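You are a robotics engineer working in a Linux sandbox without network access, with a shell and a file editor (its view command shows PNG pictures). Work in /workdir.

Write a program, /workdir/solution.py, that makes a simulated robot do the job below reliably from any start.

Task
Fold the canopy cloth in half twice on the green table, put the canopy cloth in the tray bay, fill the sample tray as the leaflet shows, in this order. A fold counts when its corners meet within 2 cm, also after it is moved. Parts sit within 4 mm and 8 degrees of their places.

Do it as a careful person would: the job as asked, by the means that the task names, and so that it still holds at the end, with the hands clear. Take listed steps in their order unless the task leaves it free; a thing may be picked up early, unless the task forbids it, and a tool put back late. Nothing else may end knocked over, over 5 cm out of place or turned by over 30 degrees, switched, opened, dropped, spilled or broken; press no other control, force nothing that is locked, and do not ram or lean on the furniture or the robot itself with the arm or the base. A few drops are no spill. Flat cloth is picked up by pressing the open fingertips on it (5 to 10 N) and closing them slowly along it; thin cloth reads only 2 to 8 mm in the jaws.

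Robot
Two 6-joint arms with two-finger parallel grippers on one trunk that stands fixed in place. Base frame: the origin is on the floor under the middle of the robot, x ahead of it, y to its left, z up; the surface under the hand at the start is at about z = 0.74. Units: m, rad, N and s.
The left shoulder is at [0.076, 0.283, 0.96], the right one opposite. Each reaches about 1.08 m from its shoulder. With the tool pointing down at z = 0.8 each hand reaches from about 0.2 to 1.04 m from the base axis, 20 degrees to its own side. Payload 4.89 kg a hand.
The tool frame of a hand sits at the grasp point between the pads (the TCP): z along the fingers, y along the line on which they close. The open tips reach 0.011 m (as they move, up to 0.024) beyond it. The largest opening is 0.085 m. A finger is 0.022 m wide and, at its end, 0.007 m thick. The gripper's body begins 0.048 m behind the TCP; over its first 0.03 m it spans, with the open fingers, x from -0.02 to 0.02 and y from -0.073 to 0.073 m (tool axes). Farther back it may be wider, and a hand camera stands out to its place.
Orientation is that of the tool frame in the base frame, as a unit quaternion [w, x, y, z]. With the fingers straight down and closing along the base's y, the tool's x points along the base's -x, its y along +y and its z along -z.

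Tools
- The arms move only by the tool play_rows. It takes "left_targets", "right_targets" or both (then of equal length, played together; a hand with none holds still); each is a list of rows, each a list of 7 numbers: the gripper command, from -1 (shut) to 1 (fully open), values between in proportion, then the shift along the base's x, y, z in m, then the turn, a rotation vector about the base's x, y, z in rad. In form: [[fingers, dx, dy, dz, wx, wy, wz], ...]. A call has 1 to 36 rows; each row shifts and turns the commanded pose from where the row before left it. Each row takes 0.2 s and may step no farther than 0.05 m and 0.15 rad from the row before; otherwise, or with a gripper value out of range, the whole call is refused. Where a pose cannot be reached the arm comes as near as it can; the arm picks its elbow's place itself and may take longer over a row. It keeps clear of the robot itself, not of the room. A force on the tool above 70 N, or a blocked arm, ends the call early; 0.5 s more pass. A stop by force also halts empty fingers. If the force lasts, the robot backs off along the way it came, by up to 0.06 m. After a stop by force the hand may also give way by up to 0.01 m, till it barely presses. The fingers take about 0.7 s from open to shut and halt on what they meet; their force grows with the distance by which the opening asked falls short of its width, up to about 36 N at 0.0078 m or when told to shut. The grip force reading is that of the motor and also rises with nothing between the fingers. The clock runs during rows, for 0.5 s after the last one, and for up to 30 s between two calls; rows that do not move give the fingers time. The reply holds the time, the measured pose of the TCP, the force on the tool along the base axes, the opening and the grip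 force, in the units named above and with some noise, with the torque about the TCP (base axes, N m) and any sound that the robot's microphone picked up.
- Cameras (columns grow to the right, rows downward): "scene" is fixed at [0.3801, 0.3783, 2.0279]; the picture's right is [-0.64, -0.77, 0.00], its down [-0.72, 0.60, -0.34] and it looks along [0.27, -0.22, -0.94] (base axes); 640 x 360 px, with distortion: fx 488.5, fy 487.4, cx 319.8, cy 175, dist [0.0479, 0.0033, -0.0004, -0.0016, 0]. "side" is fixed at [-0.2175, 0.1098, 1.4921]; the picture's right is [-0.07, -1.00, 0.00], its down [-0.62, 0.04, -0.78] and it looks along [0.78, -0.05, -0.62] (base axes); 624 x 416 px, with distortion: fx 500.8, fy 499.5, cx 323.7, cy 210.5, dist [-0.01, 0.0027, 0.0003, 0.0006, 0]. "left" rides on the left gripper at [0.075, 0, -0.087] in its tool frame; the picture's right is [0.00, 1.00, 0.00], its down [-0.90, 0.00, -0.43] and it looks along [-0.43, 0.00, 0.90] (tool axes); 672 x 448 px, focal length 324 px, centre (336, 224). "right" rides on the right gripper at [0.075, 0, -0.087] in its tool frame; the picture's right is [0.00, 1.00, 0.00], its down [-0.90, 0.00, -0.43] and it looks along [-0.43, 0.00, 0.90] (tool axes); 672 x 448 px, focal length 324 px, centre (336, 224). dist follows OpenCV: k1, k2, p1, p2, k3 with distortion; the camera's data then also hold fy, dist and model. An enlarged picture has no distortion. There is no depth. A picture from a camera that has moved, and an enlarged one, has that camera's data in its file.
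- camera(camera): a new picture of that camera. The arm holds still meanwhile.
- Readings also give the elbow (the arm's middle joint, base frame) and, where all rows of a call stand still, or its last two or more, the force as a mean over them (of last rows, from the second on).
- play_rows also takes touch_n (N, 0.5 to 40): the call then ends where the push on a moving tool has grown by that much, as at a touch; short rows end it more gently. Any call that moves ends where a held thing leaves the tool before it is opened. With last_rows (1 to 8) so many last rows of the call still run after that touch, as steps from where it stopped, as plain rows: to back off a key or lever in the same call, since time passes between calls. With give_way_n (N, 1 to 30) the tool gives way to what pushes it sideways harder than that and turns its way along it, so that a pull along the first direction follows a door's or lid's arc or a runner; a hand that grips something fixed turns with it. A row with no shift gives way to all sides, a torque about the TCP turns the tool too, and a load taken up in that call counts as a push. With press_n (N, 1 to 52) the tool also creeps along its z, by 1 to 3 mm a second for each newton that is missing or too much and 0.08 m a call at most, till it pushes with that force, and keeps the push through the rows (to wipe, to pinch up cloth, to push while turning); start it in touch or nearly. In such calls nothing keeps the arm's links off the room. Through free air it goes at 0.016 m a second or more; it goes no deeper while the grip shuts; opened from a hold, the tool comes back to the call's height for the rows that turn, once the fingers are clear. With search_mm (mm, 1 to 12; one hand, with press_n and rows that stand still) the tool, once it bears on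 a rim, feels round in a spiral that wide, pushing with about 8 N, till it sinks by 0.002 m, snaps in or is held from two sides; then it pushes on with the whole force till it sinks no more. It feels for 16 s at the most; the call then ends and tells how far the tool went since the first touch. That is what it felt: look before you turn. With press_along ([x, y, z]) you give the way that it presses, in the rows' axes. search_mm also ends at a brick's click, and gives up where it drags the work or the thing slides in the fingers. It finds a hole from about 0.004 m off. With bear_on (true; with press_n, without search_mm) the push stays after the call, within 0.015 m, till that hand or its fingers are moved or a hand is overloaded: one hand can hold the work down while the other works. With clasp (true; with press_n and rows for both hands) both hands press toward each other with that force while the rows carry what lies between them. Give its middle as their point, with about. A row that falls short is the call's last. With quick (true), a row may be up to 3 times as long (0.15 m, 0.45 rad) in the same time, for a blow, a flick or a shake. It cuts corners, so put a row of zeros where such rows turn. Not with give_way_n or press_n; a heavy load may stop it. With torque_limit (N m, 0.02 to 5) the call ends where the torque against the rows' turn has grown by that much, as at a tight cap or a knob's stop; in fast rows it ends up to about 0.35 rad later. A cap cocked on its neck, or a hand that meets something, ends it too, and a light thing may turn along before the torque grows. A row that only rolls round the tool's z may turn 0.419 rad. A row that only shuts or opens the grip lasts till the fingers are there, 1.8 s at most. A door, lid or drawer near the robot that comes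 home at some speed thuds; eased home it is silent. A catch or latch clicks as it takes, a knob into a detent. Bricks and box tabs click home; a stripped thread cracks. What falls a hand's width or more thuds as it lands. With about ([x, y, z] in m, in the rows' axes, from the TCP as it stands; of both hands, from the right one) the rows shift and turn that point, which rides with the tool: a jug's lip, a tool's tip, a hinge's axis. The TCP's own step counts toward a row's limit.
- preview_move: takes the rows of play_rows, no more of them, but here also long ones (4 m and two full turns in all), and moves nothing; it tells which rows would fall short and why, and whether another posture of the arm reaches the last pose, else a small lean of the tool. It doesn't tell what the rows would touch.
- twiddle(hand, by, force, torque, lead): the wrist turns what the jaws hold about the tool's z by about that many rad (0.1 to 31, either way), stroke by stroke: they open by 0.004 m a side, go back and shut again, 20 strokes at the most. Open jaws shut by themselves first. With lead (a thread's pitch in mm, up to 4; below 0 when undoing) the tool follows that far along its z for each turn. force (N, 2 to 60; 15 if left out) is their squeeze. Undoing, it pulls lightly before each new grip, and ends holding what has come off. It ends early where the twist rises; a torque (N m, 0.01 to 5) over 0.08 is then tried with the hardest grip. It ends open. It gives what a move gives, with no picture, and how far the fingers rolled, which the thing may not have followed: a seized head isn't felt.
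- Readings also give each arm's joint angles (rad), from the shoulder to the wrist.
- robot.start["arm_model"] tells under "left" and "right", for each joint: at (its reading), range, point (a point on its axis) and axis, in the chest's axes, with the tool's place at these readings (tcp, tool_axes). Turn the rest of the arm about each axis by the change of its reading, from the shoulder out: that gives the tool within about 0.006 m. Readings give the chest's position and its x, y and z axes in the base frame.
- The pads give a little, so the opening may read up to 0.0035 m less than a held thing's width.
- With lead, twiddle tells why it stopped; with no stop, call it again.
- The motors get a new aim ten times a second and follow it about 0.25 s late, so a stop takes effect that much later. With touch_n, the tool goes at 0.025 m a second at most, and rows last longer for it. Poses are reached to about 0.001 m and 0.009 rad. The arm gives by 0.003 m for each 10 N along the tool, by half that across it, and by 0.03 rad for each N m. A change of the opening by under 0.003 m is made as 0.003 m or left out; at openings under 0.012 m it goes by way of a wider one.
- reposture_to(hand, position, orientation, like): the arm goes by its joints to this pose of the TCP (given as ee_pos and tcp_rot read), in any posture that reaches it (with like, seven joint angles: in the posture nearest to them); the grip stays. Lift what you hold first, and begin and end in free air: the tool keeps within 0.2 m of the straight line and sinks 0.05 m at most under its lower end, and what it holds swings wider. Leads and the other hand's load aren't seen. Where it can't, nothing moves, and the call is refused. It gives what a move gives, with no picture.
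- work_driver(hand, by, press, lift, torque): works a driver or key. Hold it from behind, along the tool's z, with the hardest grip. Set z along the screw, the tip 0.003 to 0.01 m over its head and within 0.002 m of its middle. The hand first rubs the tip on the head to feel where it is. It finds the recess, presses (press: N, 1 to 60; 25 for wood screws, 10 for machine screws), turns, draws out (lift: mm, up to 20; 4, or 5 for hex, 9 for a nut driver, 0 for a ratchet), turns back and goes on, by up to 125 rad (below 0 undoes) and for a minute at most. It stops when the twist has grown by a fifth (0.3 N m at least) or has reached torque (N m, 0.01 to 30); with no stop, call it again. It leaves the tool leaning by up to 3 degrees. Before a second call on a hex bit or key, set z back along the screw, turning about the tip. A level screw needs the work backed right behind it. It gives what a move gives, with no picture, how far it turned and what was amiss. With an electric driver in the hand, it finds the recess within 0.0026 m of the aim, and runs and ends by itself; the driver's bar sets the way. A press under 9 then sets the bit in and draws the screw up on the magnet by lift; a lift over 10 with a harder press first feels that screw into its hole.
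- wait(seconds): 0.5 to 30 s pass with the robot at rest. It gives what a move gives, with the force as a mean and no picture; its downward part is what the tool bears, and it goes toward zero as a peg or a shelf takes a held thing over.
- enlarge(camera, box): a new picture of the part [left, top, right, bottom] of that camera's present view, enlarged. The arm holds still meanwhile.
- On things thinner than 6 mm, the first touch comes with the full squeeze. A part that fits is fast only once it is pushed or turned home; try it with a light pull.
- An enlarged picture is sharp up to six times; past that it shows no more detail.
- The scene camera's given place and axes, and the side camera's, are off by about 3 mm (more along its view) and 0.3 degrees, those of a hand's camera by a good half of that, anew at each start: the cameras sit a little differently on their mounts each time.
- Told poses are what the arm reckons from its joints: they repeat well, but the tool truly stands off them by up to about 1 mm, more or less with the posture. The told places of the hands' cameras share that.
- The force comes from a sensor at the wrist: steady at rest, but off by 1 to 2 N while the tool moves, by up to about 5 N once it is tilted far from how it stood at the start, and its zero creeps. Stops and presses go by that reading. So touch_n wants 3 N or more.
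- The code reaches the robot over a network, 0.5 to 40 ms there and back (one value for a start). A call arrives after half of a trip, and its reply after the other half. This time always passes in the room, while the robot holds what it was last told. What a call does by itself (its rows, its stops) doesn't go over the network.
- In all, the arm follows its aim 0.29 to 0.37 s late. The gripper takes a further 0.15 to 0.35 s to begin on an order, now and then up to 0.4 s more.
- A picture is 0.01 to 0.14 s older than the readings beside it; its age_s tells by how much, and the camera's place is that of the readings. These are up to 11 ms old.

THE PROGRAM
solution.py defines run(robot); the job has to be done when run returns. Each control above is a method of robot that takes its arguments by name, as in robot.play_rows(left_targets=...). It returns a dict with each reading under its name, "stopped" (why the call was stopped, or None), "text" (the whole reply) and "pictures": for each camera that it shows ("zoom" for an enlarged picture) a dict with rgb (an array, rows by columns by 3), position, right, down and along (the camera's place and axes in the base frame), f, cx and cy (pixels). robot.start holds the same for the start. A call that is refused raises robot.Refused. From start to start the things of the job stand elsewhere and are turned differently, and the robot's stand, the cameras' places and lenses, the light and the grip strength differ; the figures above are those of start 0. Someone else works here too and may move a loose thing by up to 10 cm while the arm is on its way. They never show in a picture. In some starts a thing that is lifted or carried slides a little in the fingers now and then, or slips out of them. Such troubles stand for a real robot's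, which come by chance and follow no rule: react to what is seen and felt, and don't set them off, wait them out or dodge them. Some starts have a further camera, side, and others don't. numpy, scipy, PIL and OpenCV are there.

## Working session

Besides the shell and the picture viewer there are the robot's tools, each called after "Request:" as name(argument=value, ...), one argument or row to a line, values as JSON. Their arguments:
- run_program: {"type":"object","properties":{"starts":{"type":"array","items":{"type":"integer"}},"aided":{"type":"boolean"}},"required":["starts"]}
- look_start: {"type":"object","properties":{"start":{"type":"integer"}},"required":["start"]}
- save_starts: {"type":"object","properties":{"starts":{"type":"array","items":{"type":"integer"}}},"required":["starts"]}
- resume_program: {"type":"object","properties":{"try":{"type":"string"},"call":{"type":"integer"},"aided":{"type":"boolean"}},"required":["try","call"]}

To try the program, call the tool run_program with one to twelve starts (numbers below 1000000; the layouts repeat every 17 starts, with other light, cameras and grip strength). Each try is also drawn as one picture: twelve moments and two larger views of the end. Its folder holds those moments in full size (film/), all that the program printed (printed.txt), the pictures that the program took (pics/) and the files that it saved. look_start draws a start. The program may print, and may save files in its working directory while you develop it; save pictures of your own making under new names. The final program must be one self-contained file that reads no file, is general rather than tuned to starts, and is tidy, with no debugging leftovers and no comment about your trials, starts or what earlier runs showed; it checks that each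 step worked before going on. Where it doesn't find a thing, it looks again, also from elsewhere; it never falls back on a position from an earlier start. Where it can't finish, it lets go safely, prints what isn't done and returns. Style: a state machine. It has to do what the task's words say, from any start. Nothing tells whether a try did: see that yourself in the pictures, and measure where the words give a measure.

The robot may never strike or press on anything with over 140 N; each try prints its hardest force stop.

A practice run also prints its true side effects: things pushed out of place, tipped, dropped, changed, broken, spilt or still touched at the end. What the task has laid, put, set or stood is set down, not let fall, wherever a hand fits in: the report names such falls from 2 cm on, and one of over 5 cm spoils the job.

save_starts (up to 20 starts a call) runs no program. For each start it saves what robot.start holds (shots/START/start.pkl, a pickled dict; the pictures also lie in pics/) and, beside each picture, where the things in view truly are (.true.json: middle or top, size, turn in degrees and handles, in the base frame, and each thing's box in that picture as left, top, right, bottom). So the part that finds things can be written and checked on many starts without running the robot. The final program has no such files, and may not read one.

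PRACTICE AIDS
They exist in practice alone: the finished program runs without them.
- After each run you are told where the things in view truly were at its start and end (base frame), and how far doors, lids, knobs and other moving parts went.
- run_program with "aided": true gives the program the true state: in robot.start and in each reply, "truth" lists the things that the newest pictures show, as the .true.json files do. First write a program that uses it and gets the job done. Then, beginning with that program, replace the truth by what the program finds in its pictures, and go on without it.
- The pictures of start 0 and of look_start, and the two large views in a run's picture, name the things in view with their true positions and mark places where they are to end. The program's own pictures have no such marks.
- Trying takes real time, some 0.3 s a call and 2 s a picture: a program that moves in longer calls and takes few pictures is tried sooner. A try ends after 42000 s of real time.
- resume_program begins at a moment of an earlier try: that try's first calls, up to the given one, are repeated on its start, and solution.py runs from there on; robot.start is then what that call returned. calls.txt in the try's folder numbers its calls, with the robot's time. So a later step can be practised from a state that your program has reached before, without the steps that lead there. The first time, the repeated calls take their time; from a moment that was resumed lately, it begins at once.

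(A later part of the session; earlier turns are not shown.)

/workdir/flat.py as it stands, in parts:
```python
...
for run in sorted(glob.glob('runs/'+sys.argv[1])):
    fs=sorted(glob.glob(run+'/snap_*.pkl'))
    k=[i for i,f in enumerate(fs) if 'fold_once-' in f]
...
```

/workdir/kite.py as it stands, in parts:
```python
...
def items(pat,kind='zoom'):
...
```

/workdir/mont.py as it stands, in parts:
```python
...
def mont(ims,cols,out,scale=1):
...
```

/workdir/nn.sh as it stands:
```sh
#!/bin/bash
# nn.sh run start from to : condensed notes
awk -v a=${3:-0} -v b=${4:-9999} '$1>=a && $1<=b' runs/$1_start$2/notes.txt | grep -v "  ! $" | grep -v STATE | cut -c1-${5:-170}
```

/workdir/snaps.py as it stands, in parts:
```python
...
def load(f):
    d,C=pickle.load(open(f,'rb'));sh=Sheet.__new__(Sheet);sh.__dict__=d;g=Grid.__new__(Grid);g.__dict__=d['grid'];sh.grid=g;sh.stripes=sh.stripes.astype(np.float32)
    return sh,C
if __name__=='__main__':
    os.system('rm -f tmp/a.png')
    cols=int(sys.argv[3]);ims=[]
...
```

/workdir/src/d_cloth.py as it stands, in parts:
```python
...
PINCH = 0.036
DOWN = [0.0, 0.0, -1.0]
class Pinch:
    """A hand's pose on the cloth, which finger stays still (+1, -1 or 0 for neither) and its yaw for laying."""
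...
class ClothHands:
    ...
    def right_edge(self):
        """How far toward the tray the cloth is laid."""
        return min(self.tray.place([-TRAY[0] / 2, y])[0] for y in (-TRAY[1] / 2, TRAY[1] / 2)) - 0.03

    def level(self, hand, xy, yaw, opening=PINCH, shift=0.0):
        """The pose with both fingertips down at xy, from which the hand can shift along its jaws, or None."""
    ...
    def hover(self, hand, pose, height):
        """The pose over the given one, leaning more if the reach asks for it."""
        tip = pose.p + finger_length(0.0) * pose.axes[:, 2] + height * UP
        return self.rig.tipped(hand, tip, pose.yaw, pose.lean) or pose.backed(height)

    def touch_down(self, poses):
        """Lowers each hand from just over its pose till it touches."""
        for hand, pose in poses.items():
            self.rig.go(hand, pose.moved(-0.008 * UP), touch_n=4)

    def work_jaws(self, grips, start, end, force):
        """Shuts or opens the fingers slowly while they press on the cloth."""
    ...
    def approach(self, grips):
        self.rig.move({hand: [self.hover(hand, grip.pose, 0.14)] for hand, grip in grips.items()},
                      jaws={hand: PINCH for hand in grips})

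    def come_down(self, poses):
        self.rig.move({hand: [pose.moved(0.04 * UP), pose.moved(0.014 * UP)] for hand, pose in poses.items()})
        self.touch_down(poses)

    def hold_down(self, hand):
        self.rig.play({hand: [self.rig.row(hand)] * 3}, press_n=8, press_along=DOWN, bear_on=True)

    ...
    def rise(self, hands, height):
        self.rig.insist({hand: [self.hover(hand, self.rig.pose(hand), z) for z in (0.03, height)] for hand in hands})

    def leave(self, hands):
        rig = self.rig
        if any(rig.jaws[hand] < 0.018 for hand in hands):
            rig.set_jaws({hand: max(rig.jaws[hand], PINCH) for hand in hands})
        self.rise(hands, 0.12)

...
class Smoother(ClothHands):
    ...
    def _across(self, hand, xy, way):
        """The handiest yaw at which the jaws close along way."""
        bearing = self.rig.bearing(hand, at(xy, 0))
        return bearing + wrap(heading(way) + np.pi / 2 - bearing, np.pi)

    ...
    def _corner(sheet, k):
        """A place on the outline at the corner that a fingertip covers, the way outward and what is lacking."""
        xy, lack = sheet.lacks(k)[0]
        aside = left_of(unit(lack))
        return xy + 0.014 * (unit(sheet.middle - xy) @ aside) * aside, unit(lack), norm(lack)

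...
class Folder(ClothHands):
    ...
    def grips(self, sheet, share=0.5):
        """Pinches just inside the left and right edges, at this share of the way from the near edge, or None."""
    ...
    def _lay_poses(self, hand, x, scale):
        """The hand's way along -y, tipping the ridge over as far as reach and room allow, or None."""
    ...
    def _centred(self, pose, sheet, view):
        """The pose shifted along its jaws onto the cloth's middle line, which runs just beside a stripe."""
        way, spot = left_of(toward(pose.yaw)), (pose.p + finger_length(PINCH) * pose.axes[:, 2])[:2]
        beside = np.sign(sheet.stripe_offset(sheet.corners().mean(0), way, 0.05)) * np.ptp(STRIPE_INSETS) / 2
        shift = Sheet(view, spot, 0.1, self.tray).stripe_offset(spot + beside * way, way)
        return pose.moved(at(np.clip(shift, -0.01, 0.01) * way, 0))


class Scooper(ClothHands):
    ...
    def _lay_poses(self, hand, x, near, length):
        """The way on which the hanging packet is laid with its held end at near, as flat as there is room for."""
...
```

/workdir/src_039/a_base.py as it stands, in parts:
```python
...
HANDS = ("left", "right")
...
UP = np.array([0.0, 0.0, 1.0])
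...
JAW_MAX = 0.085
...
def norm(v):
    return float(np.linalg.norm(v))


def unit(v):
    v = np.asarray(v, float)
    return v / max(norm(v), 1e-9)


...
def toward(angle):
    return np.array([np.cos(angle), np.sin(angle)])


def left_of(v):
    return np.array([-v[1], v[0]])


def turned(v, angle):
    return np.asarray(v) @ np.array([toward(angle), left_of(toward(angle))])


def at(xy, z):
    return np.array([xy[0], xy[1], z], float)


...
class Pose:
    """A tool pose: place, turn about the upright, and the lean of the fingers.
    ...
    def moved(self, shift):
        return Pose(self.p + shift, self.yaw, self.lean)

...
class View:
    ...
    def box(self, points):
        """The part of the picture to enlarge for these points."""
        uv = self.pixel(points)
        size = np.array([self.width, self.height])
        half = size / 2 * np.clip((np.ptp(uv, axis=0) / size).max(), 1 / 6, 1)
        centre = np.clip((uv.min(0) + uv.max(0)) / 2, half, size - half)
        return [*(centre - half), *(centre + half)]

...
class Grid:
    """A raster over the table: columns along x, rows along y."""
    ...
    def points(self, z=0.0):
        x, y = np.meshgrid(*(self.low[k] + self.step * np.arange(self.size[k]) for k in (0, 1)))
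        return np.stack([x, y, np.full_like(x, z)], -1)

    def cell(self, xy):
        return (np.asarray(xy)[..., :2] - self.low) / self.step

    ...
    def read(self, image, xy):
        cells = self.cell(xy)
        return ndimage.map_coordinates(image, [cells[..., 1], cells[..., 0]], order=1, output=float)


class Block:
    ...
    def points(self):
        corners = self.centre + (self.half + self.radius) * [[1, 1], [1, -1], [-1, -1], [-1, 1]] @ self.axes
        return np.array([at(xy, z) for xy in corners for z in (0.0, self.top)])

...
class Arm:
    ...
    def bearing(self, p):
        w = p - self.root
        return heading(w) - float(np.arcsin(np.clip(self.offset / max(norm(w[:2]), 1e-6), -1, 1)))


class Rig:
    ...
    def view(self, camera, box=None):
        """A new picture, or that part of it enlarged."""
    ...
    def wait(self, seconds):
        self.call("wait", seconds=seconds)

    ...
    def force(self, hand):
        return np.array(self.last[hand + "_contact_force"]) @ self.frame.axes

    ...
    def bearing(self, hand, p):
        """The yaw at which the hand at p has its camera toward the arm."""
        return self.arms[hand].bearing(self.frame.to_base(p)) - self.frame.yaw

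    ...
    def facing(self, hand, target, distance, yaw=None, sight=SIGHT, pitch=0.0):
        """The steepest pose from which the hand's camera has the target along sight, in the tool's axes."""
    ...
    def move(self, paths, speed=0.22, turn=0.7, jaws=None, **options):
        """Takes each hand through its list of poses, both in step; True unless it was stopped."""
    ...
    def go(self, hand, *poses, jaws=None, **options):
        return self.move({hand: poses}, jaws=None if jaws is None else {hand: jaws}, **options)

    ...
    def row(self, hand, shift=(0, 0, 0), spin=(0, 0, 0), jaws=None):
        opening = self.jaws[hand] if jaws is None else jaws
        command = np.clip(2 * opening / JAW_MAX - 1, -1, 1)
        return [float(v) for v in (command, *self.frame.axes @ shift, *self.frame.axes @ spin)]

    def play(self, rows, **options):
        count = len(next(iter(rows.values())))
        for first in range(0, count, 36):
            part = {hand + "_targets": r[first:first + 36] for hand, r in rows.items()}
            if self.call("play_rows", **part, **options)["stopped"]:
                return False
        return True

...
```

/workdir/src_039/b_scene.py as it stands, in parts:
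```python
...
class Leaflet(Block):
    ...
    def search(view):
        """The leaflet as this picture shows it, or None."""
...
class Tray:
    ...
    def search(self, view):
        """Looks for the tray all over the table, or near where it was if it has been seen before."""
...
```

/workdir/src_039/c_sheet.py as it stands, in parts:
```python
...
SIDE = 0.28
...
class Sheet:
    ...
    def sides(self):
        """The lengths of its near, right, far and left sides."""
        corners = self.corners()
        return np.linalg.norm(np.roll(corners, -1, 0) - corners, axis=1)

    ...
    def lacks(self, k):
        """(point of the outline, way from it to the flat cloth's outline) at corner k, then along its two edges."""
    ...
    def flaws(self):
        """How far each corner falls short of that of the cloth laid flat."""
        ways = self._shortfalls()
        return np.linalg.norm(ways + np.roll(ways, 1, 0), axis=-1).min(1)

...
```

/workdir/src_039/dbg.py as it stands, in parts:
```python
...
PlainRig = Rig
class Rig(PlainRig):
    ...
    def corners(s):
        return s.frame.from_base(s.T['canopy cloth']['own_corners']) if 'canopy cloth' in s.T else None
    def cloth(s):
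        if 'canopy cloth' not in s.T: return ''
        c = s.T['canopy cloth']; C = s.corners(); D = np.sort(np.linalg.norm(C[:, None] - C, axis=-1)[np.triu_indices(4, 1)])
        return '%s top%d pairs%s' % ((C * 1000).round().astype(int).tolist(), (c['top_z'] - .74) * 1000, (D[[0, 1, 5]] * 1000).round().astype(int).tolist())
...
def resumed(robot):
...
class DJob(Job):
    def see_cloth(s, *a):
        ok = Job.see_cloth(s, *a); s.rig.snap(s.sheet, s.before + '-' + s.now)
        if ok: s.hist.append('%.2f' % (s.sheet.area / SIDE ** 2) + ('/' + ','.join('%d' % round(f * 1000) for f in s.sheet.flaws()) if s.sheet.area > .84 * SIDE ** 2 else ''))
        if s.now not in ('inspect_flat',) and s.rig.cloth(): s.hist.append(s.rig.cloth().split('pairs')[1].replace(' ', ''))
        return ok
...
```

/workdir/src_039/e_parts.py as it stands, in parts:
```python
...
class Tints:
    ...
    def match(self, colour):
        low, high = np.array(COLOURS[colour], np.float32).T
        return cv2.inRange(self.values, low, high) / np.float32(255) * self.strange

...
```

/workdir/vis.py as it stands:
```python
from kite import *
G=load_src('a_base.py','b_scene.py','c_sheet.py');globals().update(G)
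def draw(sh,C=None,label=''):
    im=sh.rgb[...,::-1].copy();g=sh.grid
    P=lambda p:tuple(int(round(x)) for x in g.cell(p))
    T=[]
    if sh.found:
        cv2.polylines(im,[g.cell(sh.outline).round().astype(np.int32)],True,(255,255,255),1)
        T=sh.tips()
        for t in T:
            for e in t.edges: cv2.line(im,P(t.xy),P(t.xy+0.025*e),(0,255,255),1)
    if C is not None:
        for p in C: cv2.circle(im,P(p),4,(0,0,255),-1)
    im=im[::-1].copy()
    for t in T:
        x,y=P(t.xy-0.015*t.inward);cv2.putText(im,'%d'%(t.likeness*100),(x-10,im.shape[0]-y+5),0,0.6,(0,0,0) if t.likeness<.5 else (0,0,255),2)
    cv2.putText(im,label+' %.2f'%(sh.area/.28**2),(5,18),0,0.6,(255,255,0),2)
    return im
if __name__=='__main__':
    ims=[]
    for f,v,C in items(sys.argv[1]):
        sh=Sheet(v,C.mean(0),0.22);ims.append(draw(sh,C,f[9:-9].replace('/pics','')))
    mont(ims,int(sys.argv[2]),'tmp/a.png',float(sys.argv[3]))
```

```bash
cd /workdir; cat > f1.py <<'EOF'
import sys,re,ast,glob,numpy as np
# first fold: pinch error from the true middle, draw of the corners at the pinch, and offsets (top - bottom) in the strip
g=lambda l:np.array(ast.literal_eval(l[l.index('[['):l.index(']]')+2]),float)
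for f in sorted(glob.glob('runs/%s/notes.txt'%sys.argv[1])):
    P=open(f).read().split('STATE fold_once')
    for a,b in zip(P,P[1:]):
        L=b.split('\n');s=[l for l in L if 'SNAP' in l];p=[l for l in L if 'PINCHED' in l]
        if not s or 'strip' not in s[0] or not p: continue
        C=g([l for l in a.split('\n') if 'SNAP' in l][-1]);o=np.argsort(np.arctan2(*(C-C.mean(0))[:,1::-1].T));C=C[o,:2];Q=g(p[0])[o,:2];S=g(s[0])[o,:2]
        T={m[1]:np.array(m[2].split(),float)[:2] for m in [re.match(r"\d+ \d+ ([lr]) \[(.*?)\].*'press_n'",l) for l in L[:L.index(p[0])]] if m}
        W=[m[1] for m in [re.match(r".* w([\d.]+) \['press_n'",l) for l in L[:L.index(p[0])]] if m]
        ml,mr=(C[0]+C[3])/2,(C[1]+C[2])/2;u=(mr-ml)/np.linalg.norm(mr-ml);R=np.array([u,[-u[1],u[0]]])
        lean=[np.linalg.norm(np.array(re.search(r'lean \[(.*?)\]',l)[1].split(),float)) for l in L if 'CENTRE' in l][:2]
        D=(Q-C)@R.T;sh=((C[3]-C[0])@R.T)[0],((C[2]-C[1])@R.T)[0];sq=((Q[3]-Q[0])@R.T)[0],((Q[2]-Q[1])@R.T)[0]
        print(f[5:17],'slant%5.2f'%np.arctan2(u[1],u[0]),'lean %.1f %.1f'%tuple(lean),'w',*W,'err %3d %3d'%(((T['l']-ml)@R.T)[1],((T['r']-ml)@R.T)[1]),'| draw L %3d %3d R %3d %3d'%(D[0,1],-D[3,1],D[1,1],-D[2,1]),'| shear %3d %3d > %3d %3d'%(sh+sq),'| strip L %3d,%3d R %3d,%3d'%(*(S[3]-S[0]),*(S[2]-S[1])))
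EOF
python f1.py '03[179]*'
```

```text
031_start204 slant-0.02 lean 0.0 0.2 w 2.0 2.0 err  10  -1 | draw L  14   9 R  13  15 | shear  17   1 >  10   3 | strip L   1,-15 R -11,  5
031_start205 slant 0.10 lean 0.0 0.2 w 2.1 2.1 err   0   0 | draw L  14  12 R  14  14 | shear  15   5 >  11  11 | strip L   9,  0 R  11, -2
031_start206 slant 0.06 lean 0.0 0.0 w 1.9 1.5 err   1  -3 | draw L  14  14 R  14  13 | shear  11   1 >   6   5 | strip L   5, -3 R   2,  7
031_start207 slant 0.08 lean 0.0 0.1 w 1.9 1.9 err  -3   2 | draw L  17  13 R  16  24 | shear  -3  -2 >   3   4 | strip L   7, 24 R   2,  4
031_start208 slant-0.03 lean 0.0 0.0 w 1.6 1.6 err  -1   0 | draw L  11  13 R  12  10 | shear   9   3 >   9   3 | strip L   8, -1 R  17, 11
031_start209 slant 0.02 lean 0.0 0.4 w 2.0 1.6 err  -3   1 | draw L  14  11 R  15  23 | shear -20   2 > -13   9 | strip L -12, 13 R   5,  6
031_start210 slant 0.01 lean 0.0 0.0 w 1.9 1.9 err   0 -10 | draw L  14  12 R  13  26 | shear   3   1 >   2   1 | strip L   0,  1 R -37, 16
031_start213 slant 0.06 lean 0.0 0.1 w 1.7 1.7 err   0   0 | draw L  13  13 R  13  24 | shear   0   0 >   2   3 | strip L   6,  2 R   3,-15
031_start215 slant-0.00 lean 0.0 0.0 w 2.0 2.0 err   0  -3 | draw L  17  12 R  18  16 | shear   2   2 >   4  10 | strip L  -2, 10 R  13, 35
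031_start216 slant-0.04 lean 0.0 0.0 w 1.6 1.9 err   4   1 | draw L  13  11 R  14  12 | shear   1  -1 >   3  -1 | strip L   2,  1 R  -4, -1
031_start219 slant 0.04 lean 0.0 0.1 w 2.1 2.1 err  -6   1 | draw L  12  13 R  14  13 | shear  -2   6 >  -3   4 | strip L   5, 16 R  12, -1
037_start309 slant 0.07 lean 0.0 0.2 w 2.1 4.8 err   0   0 | draw L  13  15 R  13  12 | shear   5   3 >   3   3 | strip L   7, -2 R   5,  1
037_start311 slant-0.01 lean 0.0 0.2 w 2.0 1.7 err   0  -2 | draw L  13  19 R  24  13 | shear -17 -12 > -21  -9 | strip L -19,  0 R -15, 17
037_start313 slant-0.01 lean 0.0 0.2 w 1.9 1.9 err  -2  -2 | draw L  13  13 R  15  12 | shear  -3  -8 >  -1  -8 | strip L  -1,  4 R  -8,  4
037_start314 slant-0.03 lean 0.0 0.2 w 2.0 2.0 err   0  -2 | draw L  13  13 R  11  13 | shear  -3  -3 >  -1  -2 | strip L  -5,  0 R  -6, 11
037_start315 slant 0.10 lean 0.0 0.1 w 2.0 2.0 err  10   0 | draw L  15  13 R  25  13 | shear   6   2 >   1  -3 | strip L  -2,-17 R  -9,  5
037_start316 slant 0.04 lean 0.0 0.0 w 1.6 2.0 err   1   0 | draw L  14  12 R  13  13 | shear  -4   4 >  -6   6 | strip L -13,  0 R   1,  1
037_start317 slant-0.07 lean 0.0 0.0 w 1.5 1.5 err   0   0 | draw L  15  12 R  14  13 | shear  -8 -15 >  -6 -11 | strip L   1,  1 R -11, -2
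037_start319 slant 0.04 lean 0.0 0.0 w 2.0 2.0 err   3  -7 | draw L  14  13 R  14  15 | shear   4   0 >   7   2 | strip L  -5, -6 R  -9, 17
037_start322 slant 0.11 lean 0.0 0.1 w 1.9 1.9 err   0  -7 | draw L  14  13 R  20  16 | shear   5   2 >  -1  -1 | strip L  -4,  1 R  -5, 18
039_start408 slant 0.07 lean 0.0 0.2 w 2.0 4.4 err   3  -3 | draw L  14  10 R  13  13 | shear  -9 -17 >  -3 -12 | strip L  -5,  2 R -12,  1
039_start409 slant 0.04 lean 0.0 0.1 w 1.9 1.9 err   3   1 | draw L  21  11 R  14  28 | shear   1   4 >  13  14 | strip L   9,  1 R  13,-11
039_start410 slant 0.13 lean 0.0 0.0 w 1.6 1.6 err   1   1 | draw L  16  10 R  13  12 | shear  -2  -7 >   2  -2 | strip L   5,  2 R  -5, -2
039_start412 slant-0.06 lean 0.0 0.0 w 1.9 1.9 err   3   0 | draw L  14   5 R  13  14 | shear -13 -10 >  -9  -7 | strip L -12,  1 R -12, -1
039_start413 slant 0.08 lean 0.0 0.4 w 1.9 1.9 err   3   0 | draw L  15  11 R  12  13 | shear -13 -11 >  -9  -9 | strip L  -8,  0 R -12,  4
039_start414 slant-0.06 lean 0.0 0.0 w 1.9 1.9 err   3   0 | draw L  14  11 R  13  13 | shear   0  -5 >   0  -3 | strip L  -1, -6 R  -8,  2
039_start417 slant-0.11 lean 0.0 0.3 w 1.9 1.9 err   0  -2 | draw L  14  14 R  12  11 | shear   2  -1 >   3   0 | strip L   4,  2 R  -2,  3
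039_start422 slant 0.05 lean 0.0 0.1 w 1.6 1.6 err   1   0 | draw L  14  10 R  15  12 | shear   7   3 >   2   7 | strip L   2,  1 R   1,  7
039_start423 slant 0.05 lean 0.0 0.2 w 2.1 2.1 err   0   0 | draw L  15  16 R  10  13 | shear  18   5 >  12   8 | strip L  10,  1 R   7, -1
039_start424 slant 0.03 lean 0.0 0.3 w 2.0 2.0 err  -3   0 | draw L  14  12 R  11   9 | shear   0   0 >  -1   2 | strip L   5,  9 R   3, -2
```

```bash
cd /workdir
cat snaps.py; cat > gal.py <<'EOF'
from snaps import *
ims=[];lo,hi=float(sys.argv[2]),float(sys.argv[3])
for run in sorted(glob.glob('runs/'+sys.argv[1])):
    fs=sorted(glob.glob(run+'/snap_*.pkl'))
    for f,nx in zip(fs,fs[1:]+['']):
        if 'inspect_flat' not in f or 'smooth-' in nx or 'centre-' in nx: continue
        sh,C=load(f)
        if not sh.found or sh.area<.84*.28**2: continue
        sh.depth=cv2.distanceTransform(sh.mask.astype(np.uint8),cv2.DIST_L2,5)*.001
        for k in range(4):
            p,w=sh.lacks(k)[0];q=p+w;c=C[np.linalg.norm(C[:,:2]-q,axis=1).argmin()]
            if not lo<norm(w)*1000<hi: continue
            R=lambda v:turned(v,k*np.pi/2)
            g=Grid((-.012,-.012),(.052,.052),.0004);P=q+R(g.points()[...,:2]);u=sh.grid.cell(P).astype(np.float32)
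            im=np.clip(cv2.remap(sh.rgb[...,::-1].copy(),u[...,0],u[...,1],cv2.INTER_CUBIC)*1.5,0,255).astype(np.uint8)
            cv2.circle(im,tuple(int(x) for x in g.cell(turned(c[:2]-q,-k*np.pi/2))),2,(0,0,255),-1);cv2.circle(im,(30,30),2,(0,0,0),-1)
            im=im[::-1].copy();d=norm(c[:2]-q)*1000
            cv2.putText(im,'%d/%d z%d'%(norm(w)*1000,d,c[2]*1000),(45,16),0,.5,(0,255,255),1);cv2.putText(im,f[14:17]+' '+f.split('snap_')[1][:3]+' k%d'%k,(45,155),0,.4,(0,0,0),1)
            ims.append((np.hypot(d,c[2]*1000),im))
ims.sort(key=lambda x:x[0]);print(len(ims));mont([i for _,i in ims],10,'tmp/a.png',1)
EOF
python gal.py '03[79]*' 6 17
```

```text
from vis import *
def load(f):
    d,C=pickle.load(open(f,'rb'));sh=Sheet.__new__(Sheet);sh.__dict__=d;g=Grid.__new__(Grid);g.__dict__=d['grid'];sh.grid=g;sh.stripes=sh.stripes.astype(np.float32)
    return sh,C
if __name__=='__main__':
    os.system('rm -f tmp/a.png')
    cols=int(sys.argv[3]);ims=[]
    for run in sorted(glob.glob('runs/'+sys.argv[1])):
        fs=sorted(f for t in sys.argv[2].split(',') for f in glob.glob(run+'/snap_*'+t+'*.pkl'))
        if len(sys.argv)>5: fs=eval('fs['+sys.argv[5]+']')
        for f in fs:
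            sh,C=load(f);im=draw(sh,C,run.split('start')[-1]+' '+f.split('snap_')[-1][:-4]);ims.append(cv2.resize(im,(500,500)))
        while len(ims)%cols and len(sys.argv)<=6: ims.append(np.zeros((500,500,3),np.uint8))
    mont(ims,cols,'tmp/a.png',float(sys.argv[4]))
46
```

View /workdir/tmp/a.png

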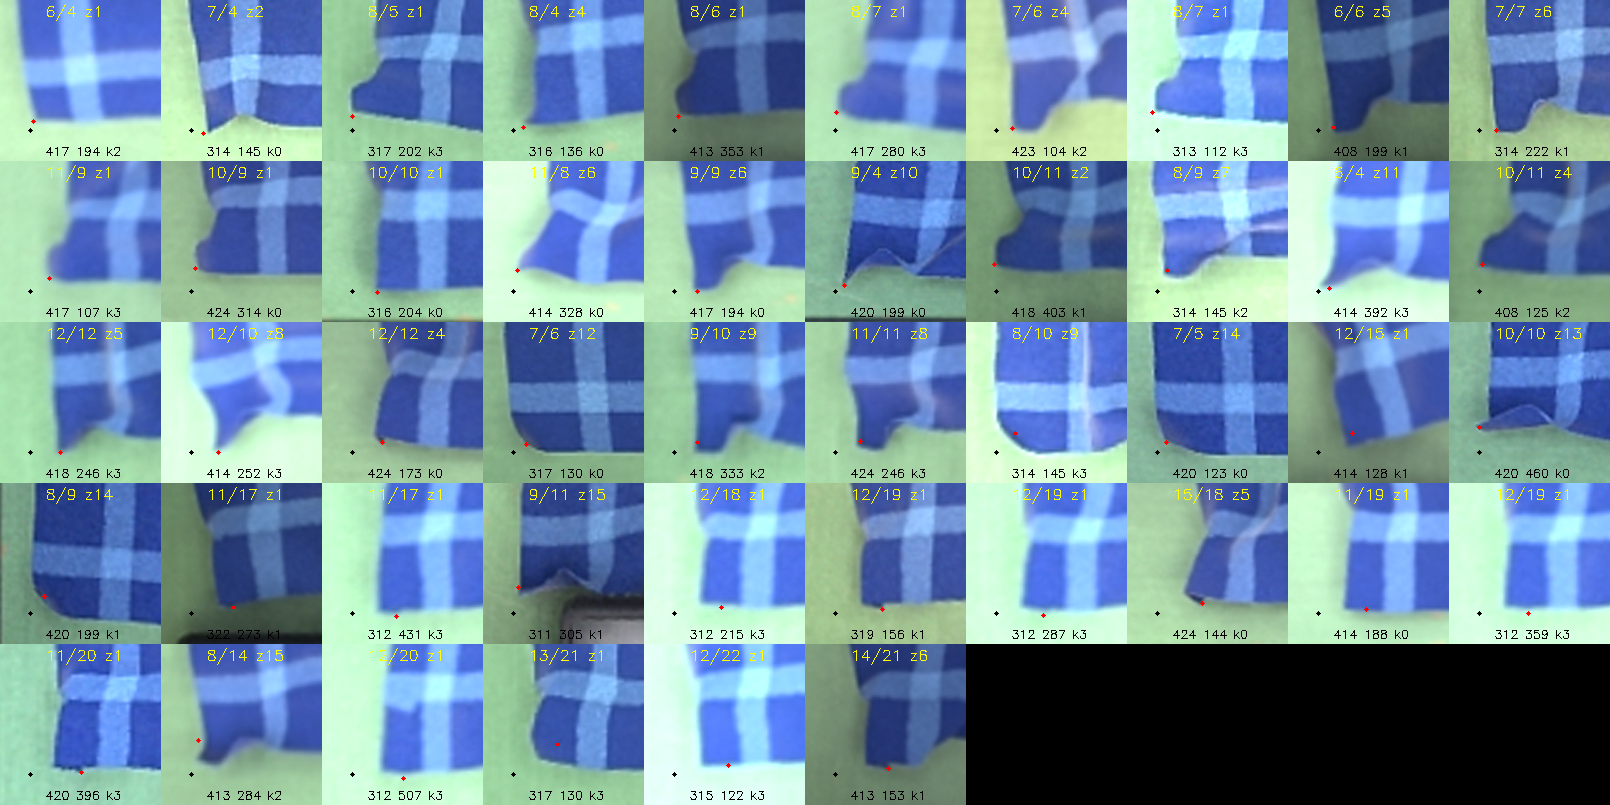

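```bash
cd /workdir; cat > pair.py <<'EOF'
from snaps import *
# pair.py RUN start:call,call ... : whole flat snaps
ims=[]
for a in sys.argv[2:]:
    n,cs=a.split(':')
    for c in cs.split(','):
        sh,C=load(glob.glob('runs/%s_start%s/snap_%03d_*.pkl'%(sys.argv[1],n,int(c)))[0]);im=np.clip(sh.rgb[...,::-1]*1.4,0,255).astype(np.uint8).copy()
        for p in C: cv2.circle(im,tuple(int(round(x)) for x in sh.grid.cell(p)),2,(0,0,255),-1)
        g=Grid((-.25,-.36),(.15,.04),.001);u=sh.grid.cell(g.points()).astype(np.float32);im=cv2.remap(im,u[...,0],u[...,1],cv2.INTER_LINEAR)[::-1].copy()
        cv2.putText(im,n+' '+c,(5,18),0,0.6,(0,0,0),2);ims.append(im)
mont(ims,4,'tmp/a.png',1)
EOF
python pair.py 039 420:97,103 414:297,303 424:113,119 420:187,193 418:310,316 424:132,138; ./nn.sh 039 420 97 103 200;  ./nn.sh 039 414 297 303 200
```

```text
97 216 SNAP smooth-inspect_flat [[-217, -39, 8], [48, -5, 1], [90, -277, 8], [-181, -297, 15]] top15 pairs[261, 267, 388] area0.97 sides [277. 280. 276. 270.] flaws [10.  6.  4. 15.]
98 219 l [-182.  -60.   13.] F[-0. -0.  0.] w0.0 []
99 221 l [-182.  -60.    1.] F[-1.  0.  1.] w0.0 ['touch_n']
100 224 l [-202.  -45.    1.] F[ 1. -1.  5.] w53.2 ['press_n', 'press_along']
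101 225 l [-203.  -45.   48.] F[-1.  0. -0.] w52.8 []
102 228 l [ -68. -216.  489.] F[-1.  0. -0.] w85.2 []
103 228 SNAP smooth-inspect_flat [[-275, -21, 6], [-17, 24, 1], [42, -248, 8], [-228, -249, 15]] top23 pairs[233, 262, 390] area0.88 sides [278. 289. 244. 239.] flaws [10.  6.  5. 14.]
297 660 SNAP smooth-inspect_flat [[-213, -293, 1], [59, -304, 1], [59, -20, 6], [-220, -26, 3]] top10 pairs[267, 272, 394] area0.98 sides [268. 276. 287. 275.] flaws [10.  4.  2.  4.]
298 664 l [-190. -258.   12.] F[1. 1. 0.] w0.0 []
299 666 l [-188. -258.    2.] F[-0.  1.  3.] w0.0 ['touch_n']
300 668 l [-199. -281.    1.] F[0. 1. 4.] w50.4 ['press_n', 'press_along']
301 669 l [-199. -282.   50.] F[-0.  1. -1.] w50.4 []
302 673 l [ -76. -219.  489.] F[0. 1. 0.] w85.2 []
303 673 SNAP smooth-inspect_flat [[-231, -332, 6], [40, -331, 3], [32, -50, 6], [-243, -80, 2]] top17 pairs[252, 271, 386] area0.93 sides [256. 277. 281. 263.] flaws [11.  3.  2.  4.]
```

View /workdir/tmp/a.png

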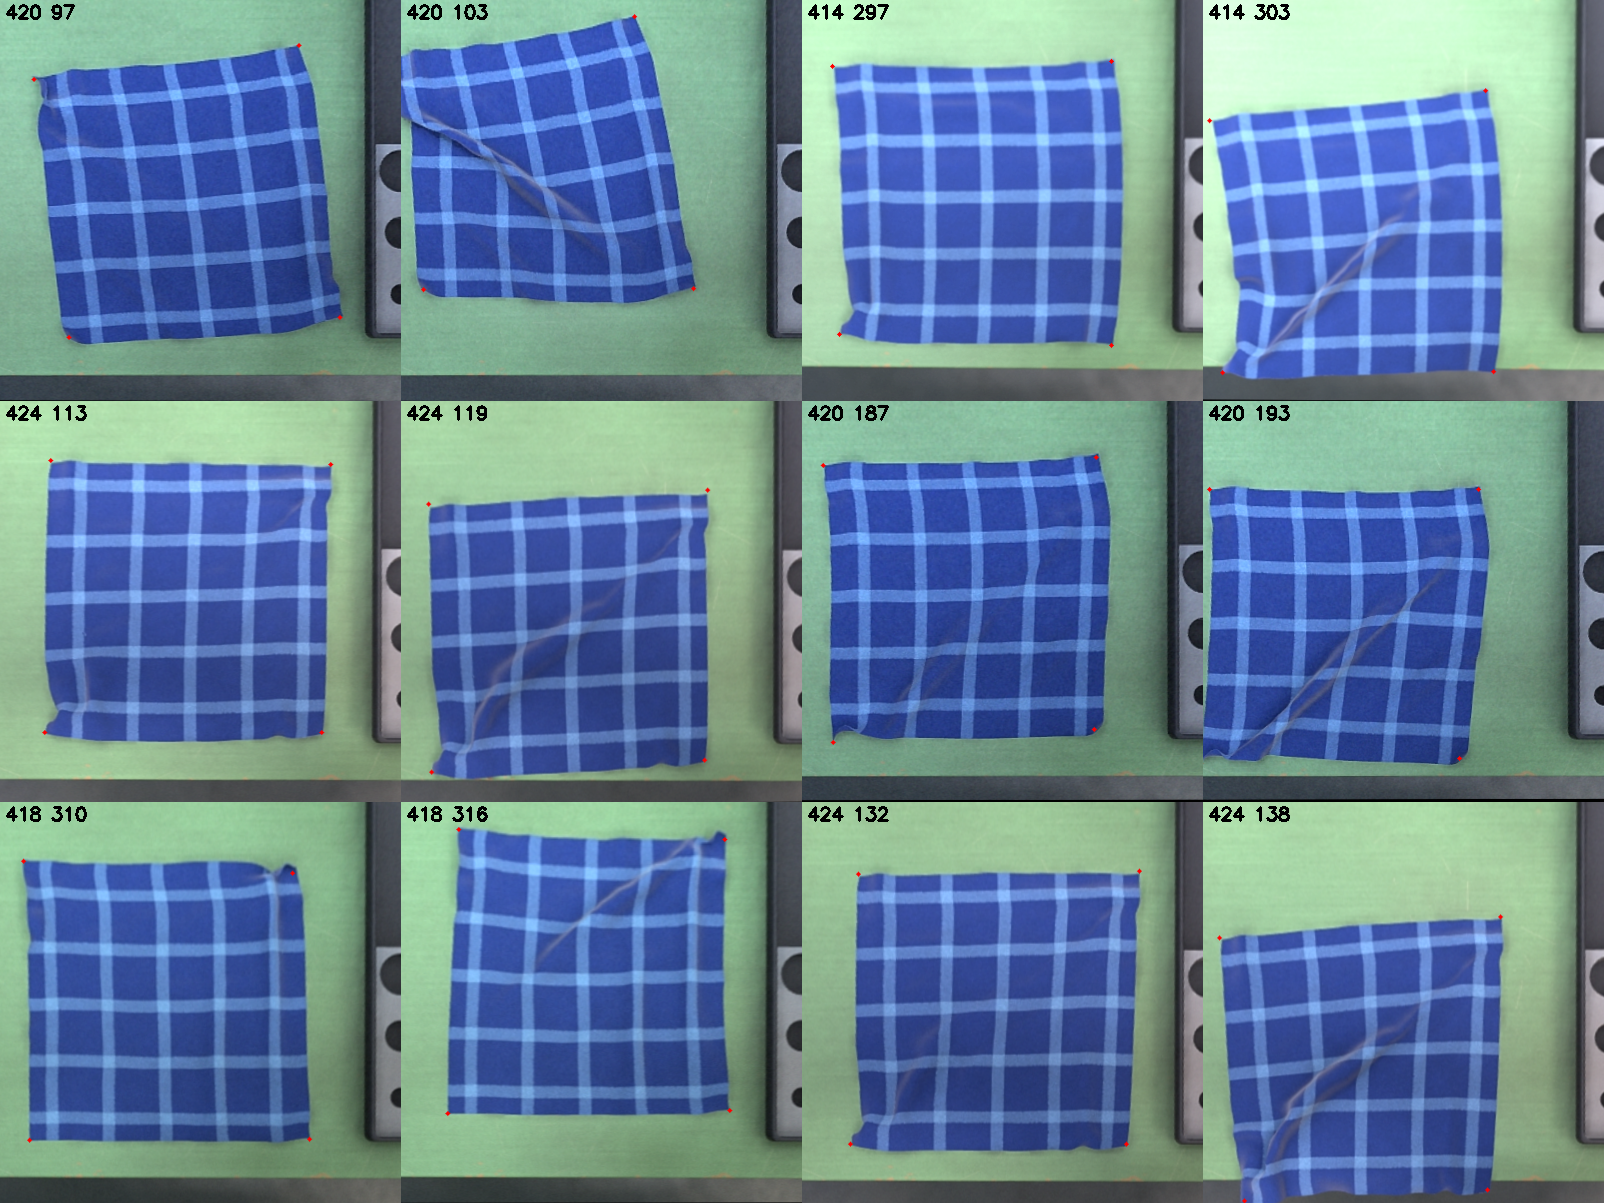

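```bash
cd /workdir; cp src/x_exp.py src/x_exp38.py; cat > src/x_exp.py <<'EOF'
def closeup(J, k):
    rig = J.rig; xy = J.sheet.lacks(k)[0][0]
    p = at(xy + 0.02 * unit(J.sheet.middle - xy), 0)
    rig.go('left', rig.facing('left', p, 0.2, 0.0 if k in (0, 3) else np.pi / 2, pitch=0.5), jaws=JAW_MAX)
    v = PlainRig.view(rig, 'left'); rig.view('left', v.box(p + 0.04 * np.array([[1, 1, 0], [-1, -1, 0], [1, -1, 0], [-1, 1, 0]])))
def report(J, tag):
    J.before, J.now = 'smooth', 'inspect_flat'; J.see_cloth(); sh = J.sheet; C = J.rig.corners(); out = []
    for k in range(4):
        p, w = sh.lacks(k)[0]; c = C[np.linalg.norm(C[:, :2] - p - w, axis=1).argmin()]; out.append('%d/%d z%d' % (norm(w) * 1000, norm(c[:2] - p - w) * 1000, c[2] * 1000))
    print(J.rig.n, tag, out, (sh.middle * 1000).round(), '%.2f' % (sh.area / SIDE ** 2))
def stretch(J, k, opening=0.036, more=0.02, lean=0.0, inset=0.011, force=8):
    s, rig, hand = J.smoother, J.rig, 'left'
    xy, way, lack = s._corner(J.sheet, k); yaw = s._across(hand, xy, way); steady = -np.sign(way @ left_of(toward(yaw)))
    pose = s.level(hand, xy - (inset + opening / 2) * way, yaw, opening); pose = Pose(pose.p, yaw, pose.lean + lean * way)
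    rig.go(hand, s.hover(hand, pose, 0.06), pose.moved(0.02 * UP), jaws=opening)
    s.touch_down({hand: pose}); s.work_jaws({hand: Pinch(pose, steady)}, opening, opening + more, force); s.rise([hand], 0.05)
def run(robot):
    J = resumed(robot); J.hist = []; rig = J.rig
    report(J, 'start'); closeup(J, 0)
    stretch(J, 0); report(J, 'stretch'); closeup(J, 0)
    if J.sheet.flaws()[0] > 0.005:
        stretch(J, 0, 0.05, 0.02, 0.0, 0.011, 14); report(J, 'stretch 50'); closeup(J, 0)
    f = J.folder; sheet = J.sheet; grips = f.grips(sheet); f.approach(grips)
    for hand, grip in grips.items(): grip.pose = f._centred(grip.pose, sheet, rig.view(hand))
    print('flat', rig.cloth())
    f.come_down({h: g.pose for h, g in grips.items()})
    ops = [PINCH, *np.linspace(PINCH, 0, 7), 0, 0]
    try:
        rig.play({h: [rig.row(h, jaws=o) for o in ops] for h in HANDS}, press_n=7, press_along=DOWN); rig.jaws = {h: 0.0 for h in HANDS}
    except robot.Refused as e:
        print('refused', e); return
    print([(rig.force(h).round(), rig.width(h)) for h in HANDS])
    rig.move({h: [rig.pose(h).moved(0.02 * UP)] for h in HANDS}, speed=0.1)
    for h in HANDS: rig.view(h)
    print('pinched', rig.cloth())
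    width = sheet.sides()[[0, 2]].mean(); right = f.right_edge() - f.INSET
    paths = {h: f._lay_poses(h, x, 1) for h, x in {"left": right - width + 2 * f.INSET + 0.003, "right": right}.items()}
    def look(tag): rig.view('left'); print(tag, rig.cloth())
    rig.move({h: [f.hover(h, rig.pose(h), 0.155), p[0]] for h, p in paths.items()}, speed=0.12); look('up')
    rig.wait(5); look('waited')
    rig.move({h: [p[0].moved([dx, 0, 0.005]) for dx in (-0.03, 0.0, -0.03, 0.0, -0.03, 0.0)] for h, p in paths.items()}, speed=0.15); look('shaken')
    rig.move({h: p[1:-1] for h, p in paths.items()}, speed=0.09); look('laid')
EOF
./build.sh a_base.py b_scene.py c_sheet.py d_cloth.py e_parts.py f_fill.py g_job.py dbg.py x_exp.py; sed -n 100,106p runs/039_start424/calls.txt | cut -c1-150
```

```text
100 220.7 s play_rows
101 224.1 s play_rows
102 227.4 s play_rows
103 227.4 s enlarge
104 231.1 s play_rows
105 233.1 s play_rows
106 234.1 s play_rows
```

Request:
resume_program(
  try="039_start424",
  call=103,
  aided=true,
)

```text
start 424: the program ran to its end; ended at 298 s after 43 calls; force stops 0; side effects: sc cloth is still touched; picture: runs/040_start424/film.png
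truly, at the start (base frame, m): canopy cloth middle [0.856, 0.357, 0.768], its own corners [[0.902, 0.456, 0.741], [0.872, 0.356, 0.741], [0.859, 0.284, 0.758], [0.848, 0.375, 0.768]], 18% lying open; green table top [0.919, 0.156, 0.74], turned -135.0 degrees; tray bay top [0.742, 0.015, 0.745], turned -135.0 degrees; red sample handle middle [0.714, -0.298, 0.779], turned -30.0 degrees; black sample handle middle [0.761, -0.237, 0.779], turned -44.0 degrees; blue sample handle middle [0.596, -0.11, 0.779], turned 130.0 degrees; yellow sample handle middle [0.494, -0.04, 0.779], turned 11.0 degrees; black sample runner middle [0.446, -0.111, 0.762], turned 22.0 degrees; white sample runner middle [0.437, 0.074, 0.762], turned 102.0 degrees; brown sample knob middle [0.382, -0.059, 0.759], turned -112.0 degrees; pink sample knob middle [0.678, -0.223, 0.759], turned -121.0 degrees; brown sample ferrule middle [0.529, 0.011, 0.767], turned 102.0 degrees; gold sample ferrule middle [0.491, -0.136, 0.767], turned -121.0 degrees; silver sample finial middle [0.661, -0.154, 0.755], turned 119.0 degrees; teal sample finial middle [0.548, -0.22, 0.755], turned -91.0 degrees; sample tray middle [0.677, 0.08, 0.752], turned -135.0 degrees
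truly, at the end (base frame, m): canopy cloth middle [0.807, 0.336, 0.743], its own corners [[0.954, 0.396, 0.751], [0.759, 0.193, 0.741], [0.748, 0.187, 0.742], [0.949, 0.385, 0.749]], 50% lying open; green table top [0.919, 0.156, 0.74], turned -135.0 degrees; tray bay top [0.742, 0.015, 0.745], turned -135.0 degrees; red sample handle middle [0.714, -0.298, 0.779], turned -30.0 degrees; black sample handle middle [0.761, -0.237, 0.779], turned -44.0 degrees; blue sample handle middle [0.596, -0.11, 0.779], turned 130.0 degrees; yellow sample handle middle [0.494, -0.04, 0.779], turned 11.0 degrees; black sample runner middle [0.446, -0.111, 0.762], turned 22.0 degrees; white sample runner middle [0.437, 0.074, 0.762], turned 102.0 degrees; brown sample knob middle [0.382, -0.059, 0.759], turned -112.0 degrees; pink sample knob middle [0.678, -0.223, 0.759], turned -121.0 degrees; brown sample ferrule middle [0.529, 0.011, 0.767], turned 102.0 degrees; gold sample ferrule middle [0.491, -0.136, 0.767], turned -121.0 degrees; silver sample finial middle [0.661, -0.154, 0.755], turned 119.0 degrees; teal sample finial middle [0.548, -0.22, 0.755], turned -91.0 degrees; sample tray middle [0.677, 0.08, 0.752], turned -135.0 degrees
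3 start ['11/7 z1', '5/4 z11', '7/4 z1', '4/1 z1'] [ -66. -161.] 0.98
12 stretch ['7/5 z1', '5/3 z10', '6/3 z1', '4/0 z1'] [ -66. -161.] 0.98
22 stretch 50 ['6/3 z1', '5/4 z10', '6/3 z1', '4/0 z1'] [ -67. -163.] 0.97
flat [[-213, -303, 1], [66, -296, 10], [77, -26, 1], [-205, -25, 1]] top10 pairs[271, 278, 401]
[(array([ 1., -0.,  8.]), 0.002), (array([0., 1., 6.]), 0.002)]
pinched [[-212, -290, 1], [69, -281, 10], [74, -35, 1], [-209, -41, 1]] top29 pairs[247, 249, 384]
up [[-194, -7, 27], [85, -20, 20], [98, -11, 23], [-185, -7, 22]] top163 pairs[10, 17, 292]
waited [[-194, -6, 27], [84, -19, 20], [98, -11, 23], [-185, -6, 21]] top162 pairs[12, 17, 293]
shaken [[-218, -9, 31], [59, -23, 23], [72, -14, 25], [-209, -8, 26]] top167 pairs[10, 15, 291]
laid [[-194, -145, 11], [87, -139, 1], [99, -143, 2], [-183, -141, 9]] top15 pairs[12, 13, 294]
```

```bash
cd /workdir; cat vw.py; ls runs/040_start424; python - <<'EOF'
from vis import *
ims=[]
for f in sorted(glob.glob('runs/040_start424/view_*.pkl')):
    d=pickle.load(open(f,'rb'))[0];im=cv2.imdecode(d['rgb'],1)[...,::-1].copy();n=int(f.split('view_')[1][:3])
    if n in (6,15,25,27,28,34,35): cv2.putText(im,f[-14:],(5,20),0,.6,(0,0,255),2);ims.append(cv2.resize(im,(540,360)))
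mont(ims,3,'tmp/a.png',1)
EOF
```

```text
# vw.py cols scale file... : crops of saved views around the cloth, truth corners numbered
from vis import *
def loadv(f):
    d,T,yaw,P=pickle.load(open(f,'rb'));v=View.__new__(View);v.__dict__=d;v.rgb=cv2.imdecode(d['rgb'],1);v.free=cv2.imdecode(d['free'],0);return v,T,P
if __name__=='__main__':
    ims=[]
    for f in sys.argv[3:]:
        v,T,P=loadv(f);im=v.rgb[...,::-1].copy()
        if 'canopy cloth' in T and 'own_corners' in T['canopy cloth']:
            for k,p in enumerate(v.pixel(T['canopy cloth']['own_corners'])):
                p=tuple(int(x) for x in p);cv2.circle(im,p,3,(0,0,255),1);cv2.putText(im,str(k),(p[0]+5,p[1]),0,0.5,(0,255,255),1)
        cv2.putText(im,f.split('runs/')[-1][:-4],(5,18),0,0.55,(255,255,0),1);ims.append(im)
    mont(ims,int(sys.argv[1]),'tmp/a.png',float(sys.argv[2]))
calls.txt
film
film.png
notes.txt
pics
printed.txt
snap_003_smooth-inspect_flat.pkl
snap_012_smooth-inspect_flat.pkl
snap_022_smooth-inspect_flat.pkl
solution.py
view_003_left.pkl
view_006_left.pkl
view_012_left.pkl
view_015_left.pkl
view_022_left.pkl
view_025_left.pkl
view_027_left.pkl
view_028_right.pkl
view_034_left.pkl
view_035_right.pkl
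view_037_left.pkl
view_039_left.pkl
view_041_left.pkl
view_043_left.pkl
```

View /workdir/tmp/a.png

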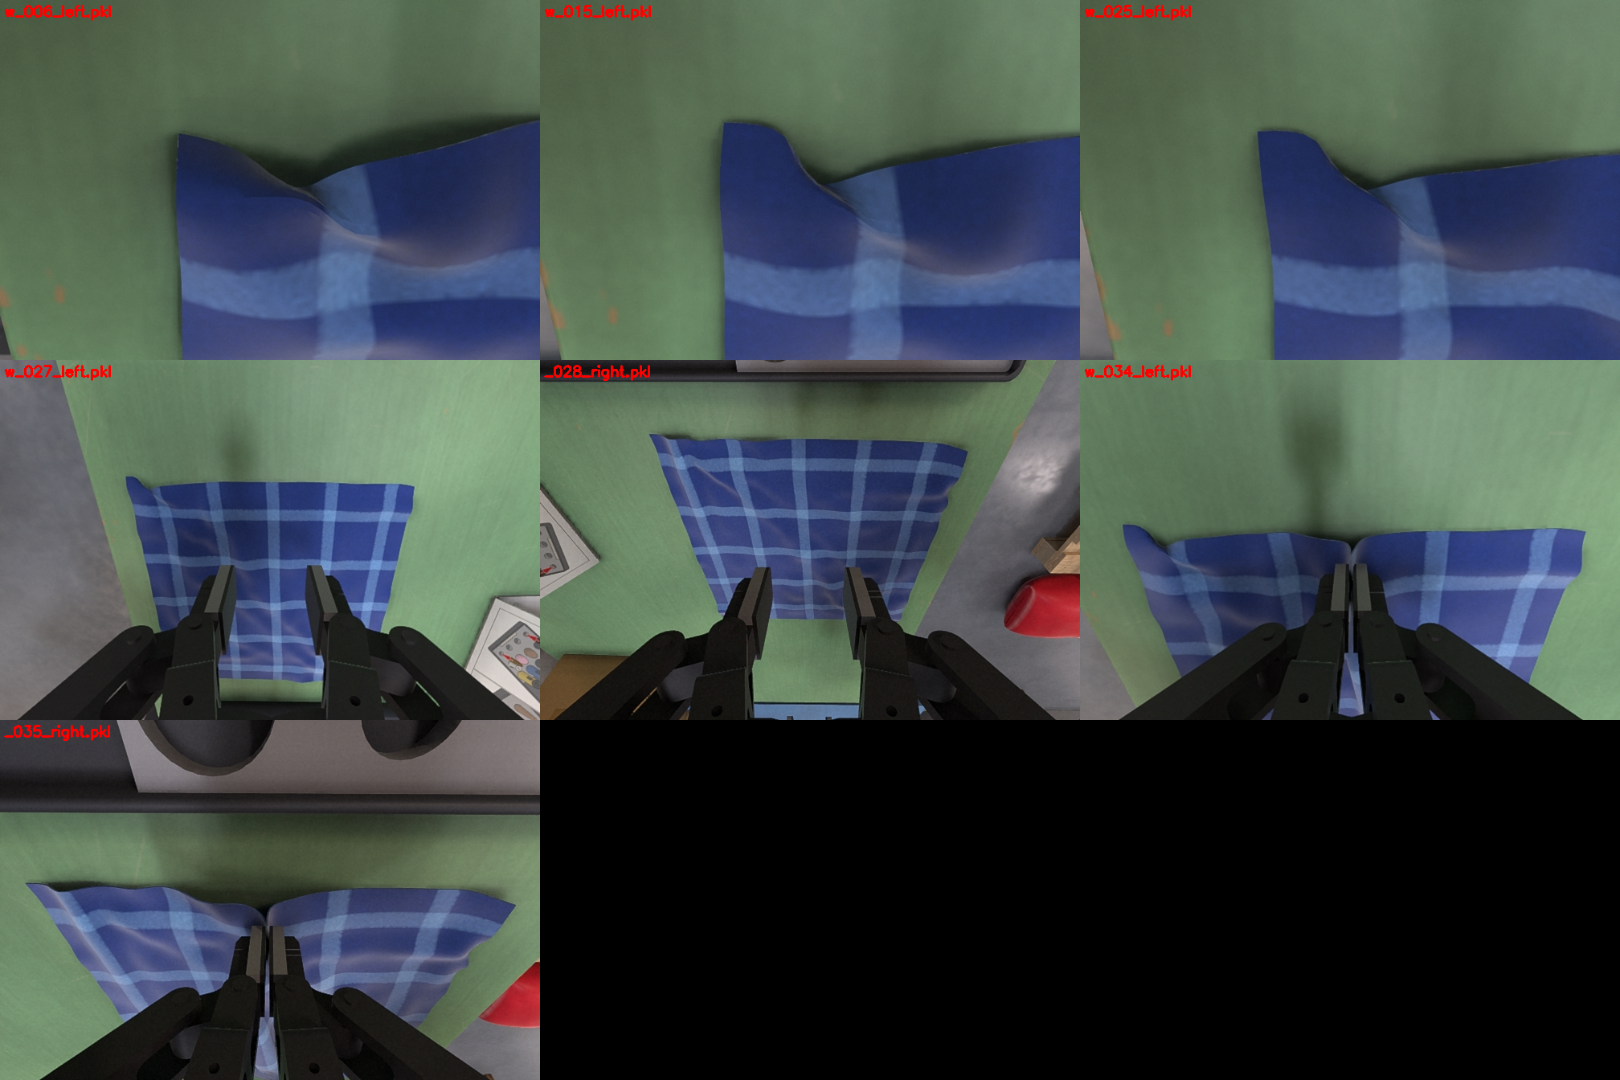

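```bash
cd /workdir; python - <<'EOF'
s=open('src/x_exp.py').read()
a=s.index("    report(J, 'start')");b=s.index("    f = J.folder;")
s=s[:a]+'''    report(J, 'start'); print(rig.cloth())
    for pull in (0.01, 0.012):
        f = J.folder; c = J.sheet.corners(); way = unit(c[3] - c[1])
        poses = {}
        for hand, xy in (('left', c[3] - 0.06 * way), ('right', c[1] + 0.06 * way)):
            poses[hand] = f.level(hand, xy, rig.bearing(hand, at(xy, 0)), PINCH)
        f.approach({h: Pinch(p) for h, p in poses.items()}); f.come_down(poses); f.hold_down('right')
        rig.go('left', rig.pose('left').moved(at(pull * way, 0)), speed=0.01, press_n=5, press_along=DOWN); print(rig.force('left').round(1), rig.force('right').round(1))
        f.leave(HANDS); report(J, 'pulled'); print(rig.cloth())
        c = J.sheet.corners()
        if norm(c[0] - c[2]) - norm(c[1] - c[3]) < 0.004: break
'''+s[b:]
s=s.replace("    rig.wait(5); look('waited')\n","")
s='\n'.join(l for l in s.split('\n') if 'shaken' not in l)
open('src/x_exp.py','w').write(s)
EOF
./build.sh a_base.py b_scene.py c_sheet.py d_cloth.py e_parts.py f_fill.py g_job.py dbg.py x_exp.py
```

```text
(no output)
```

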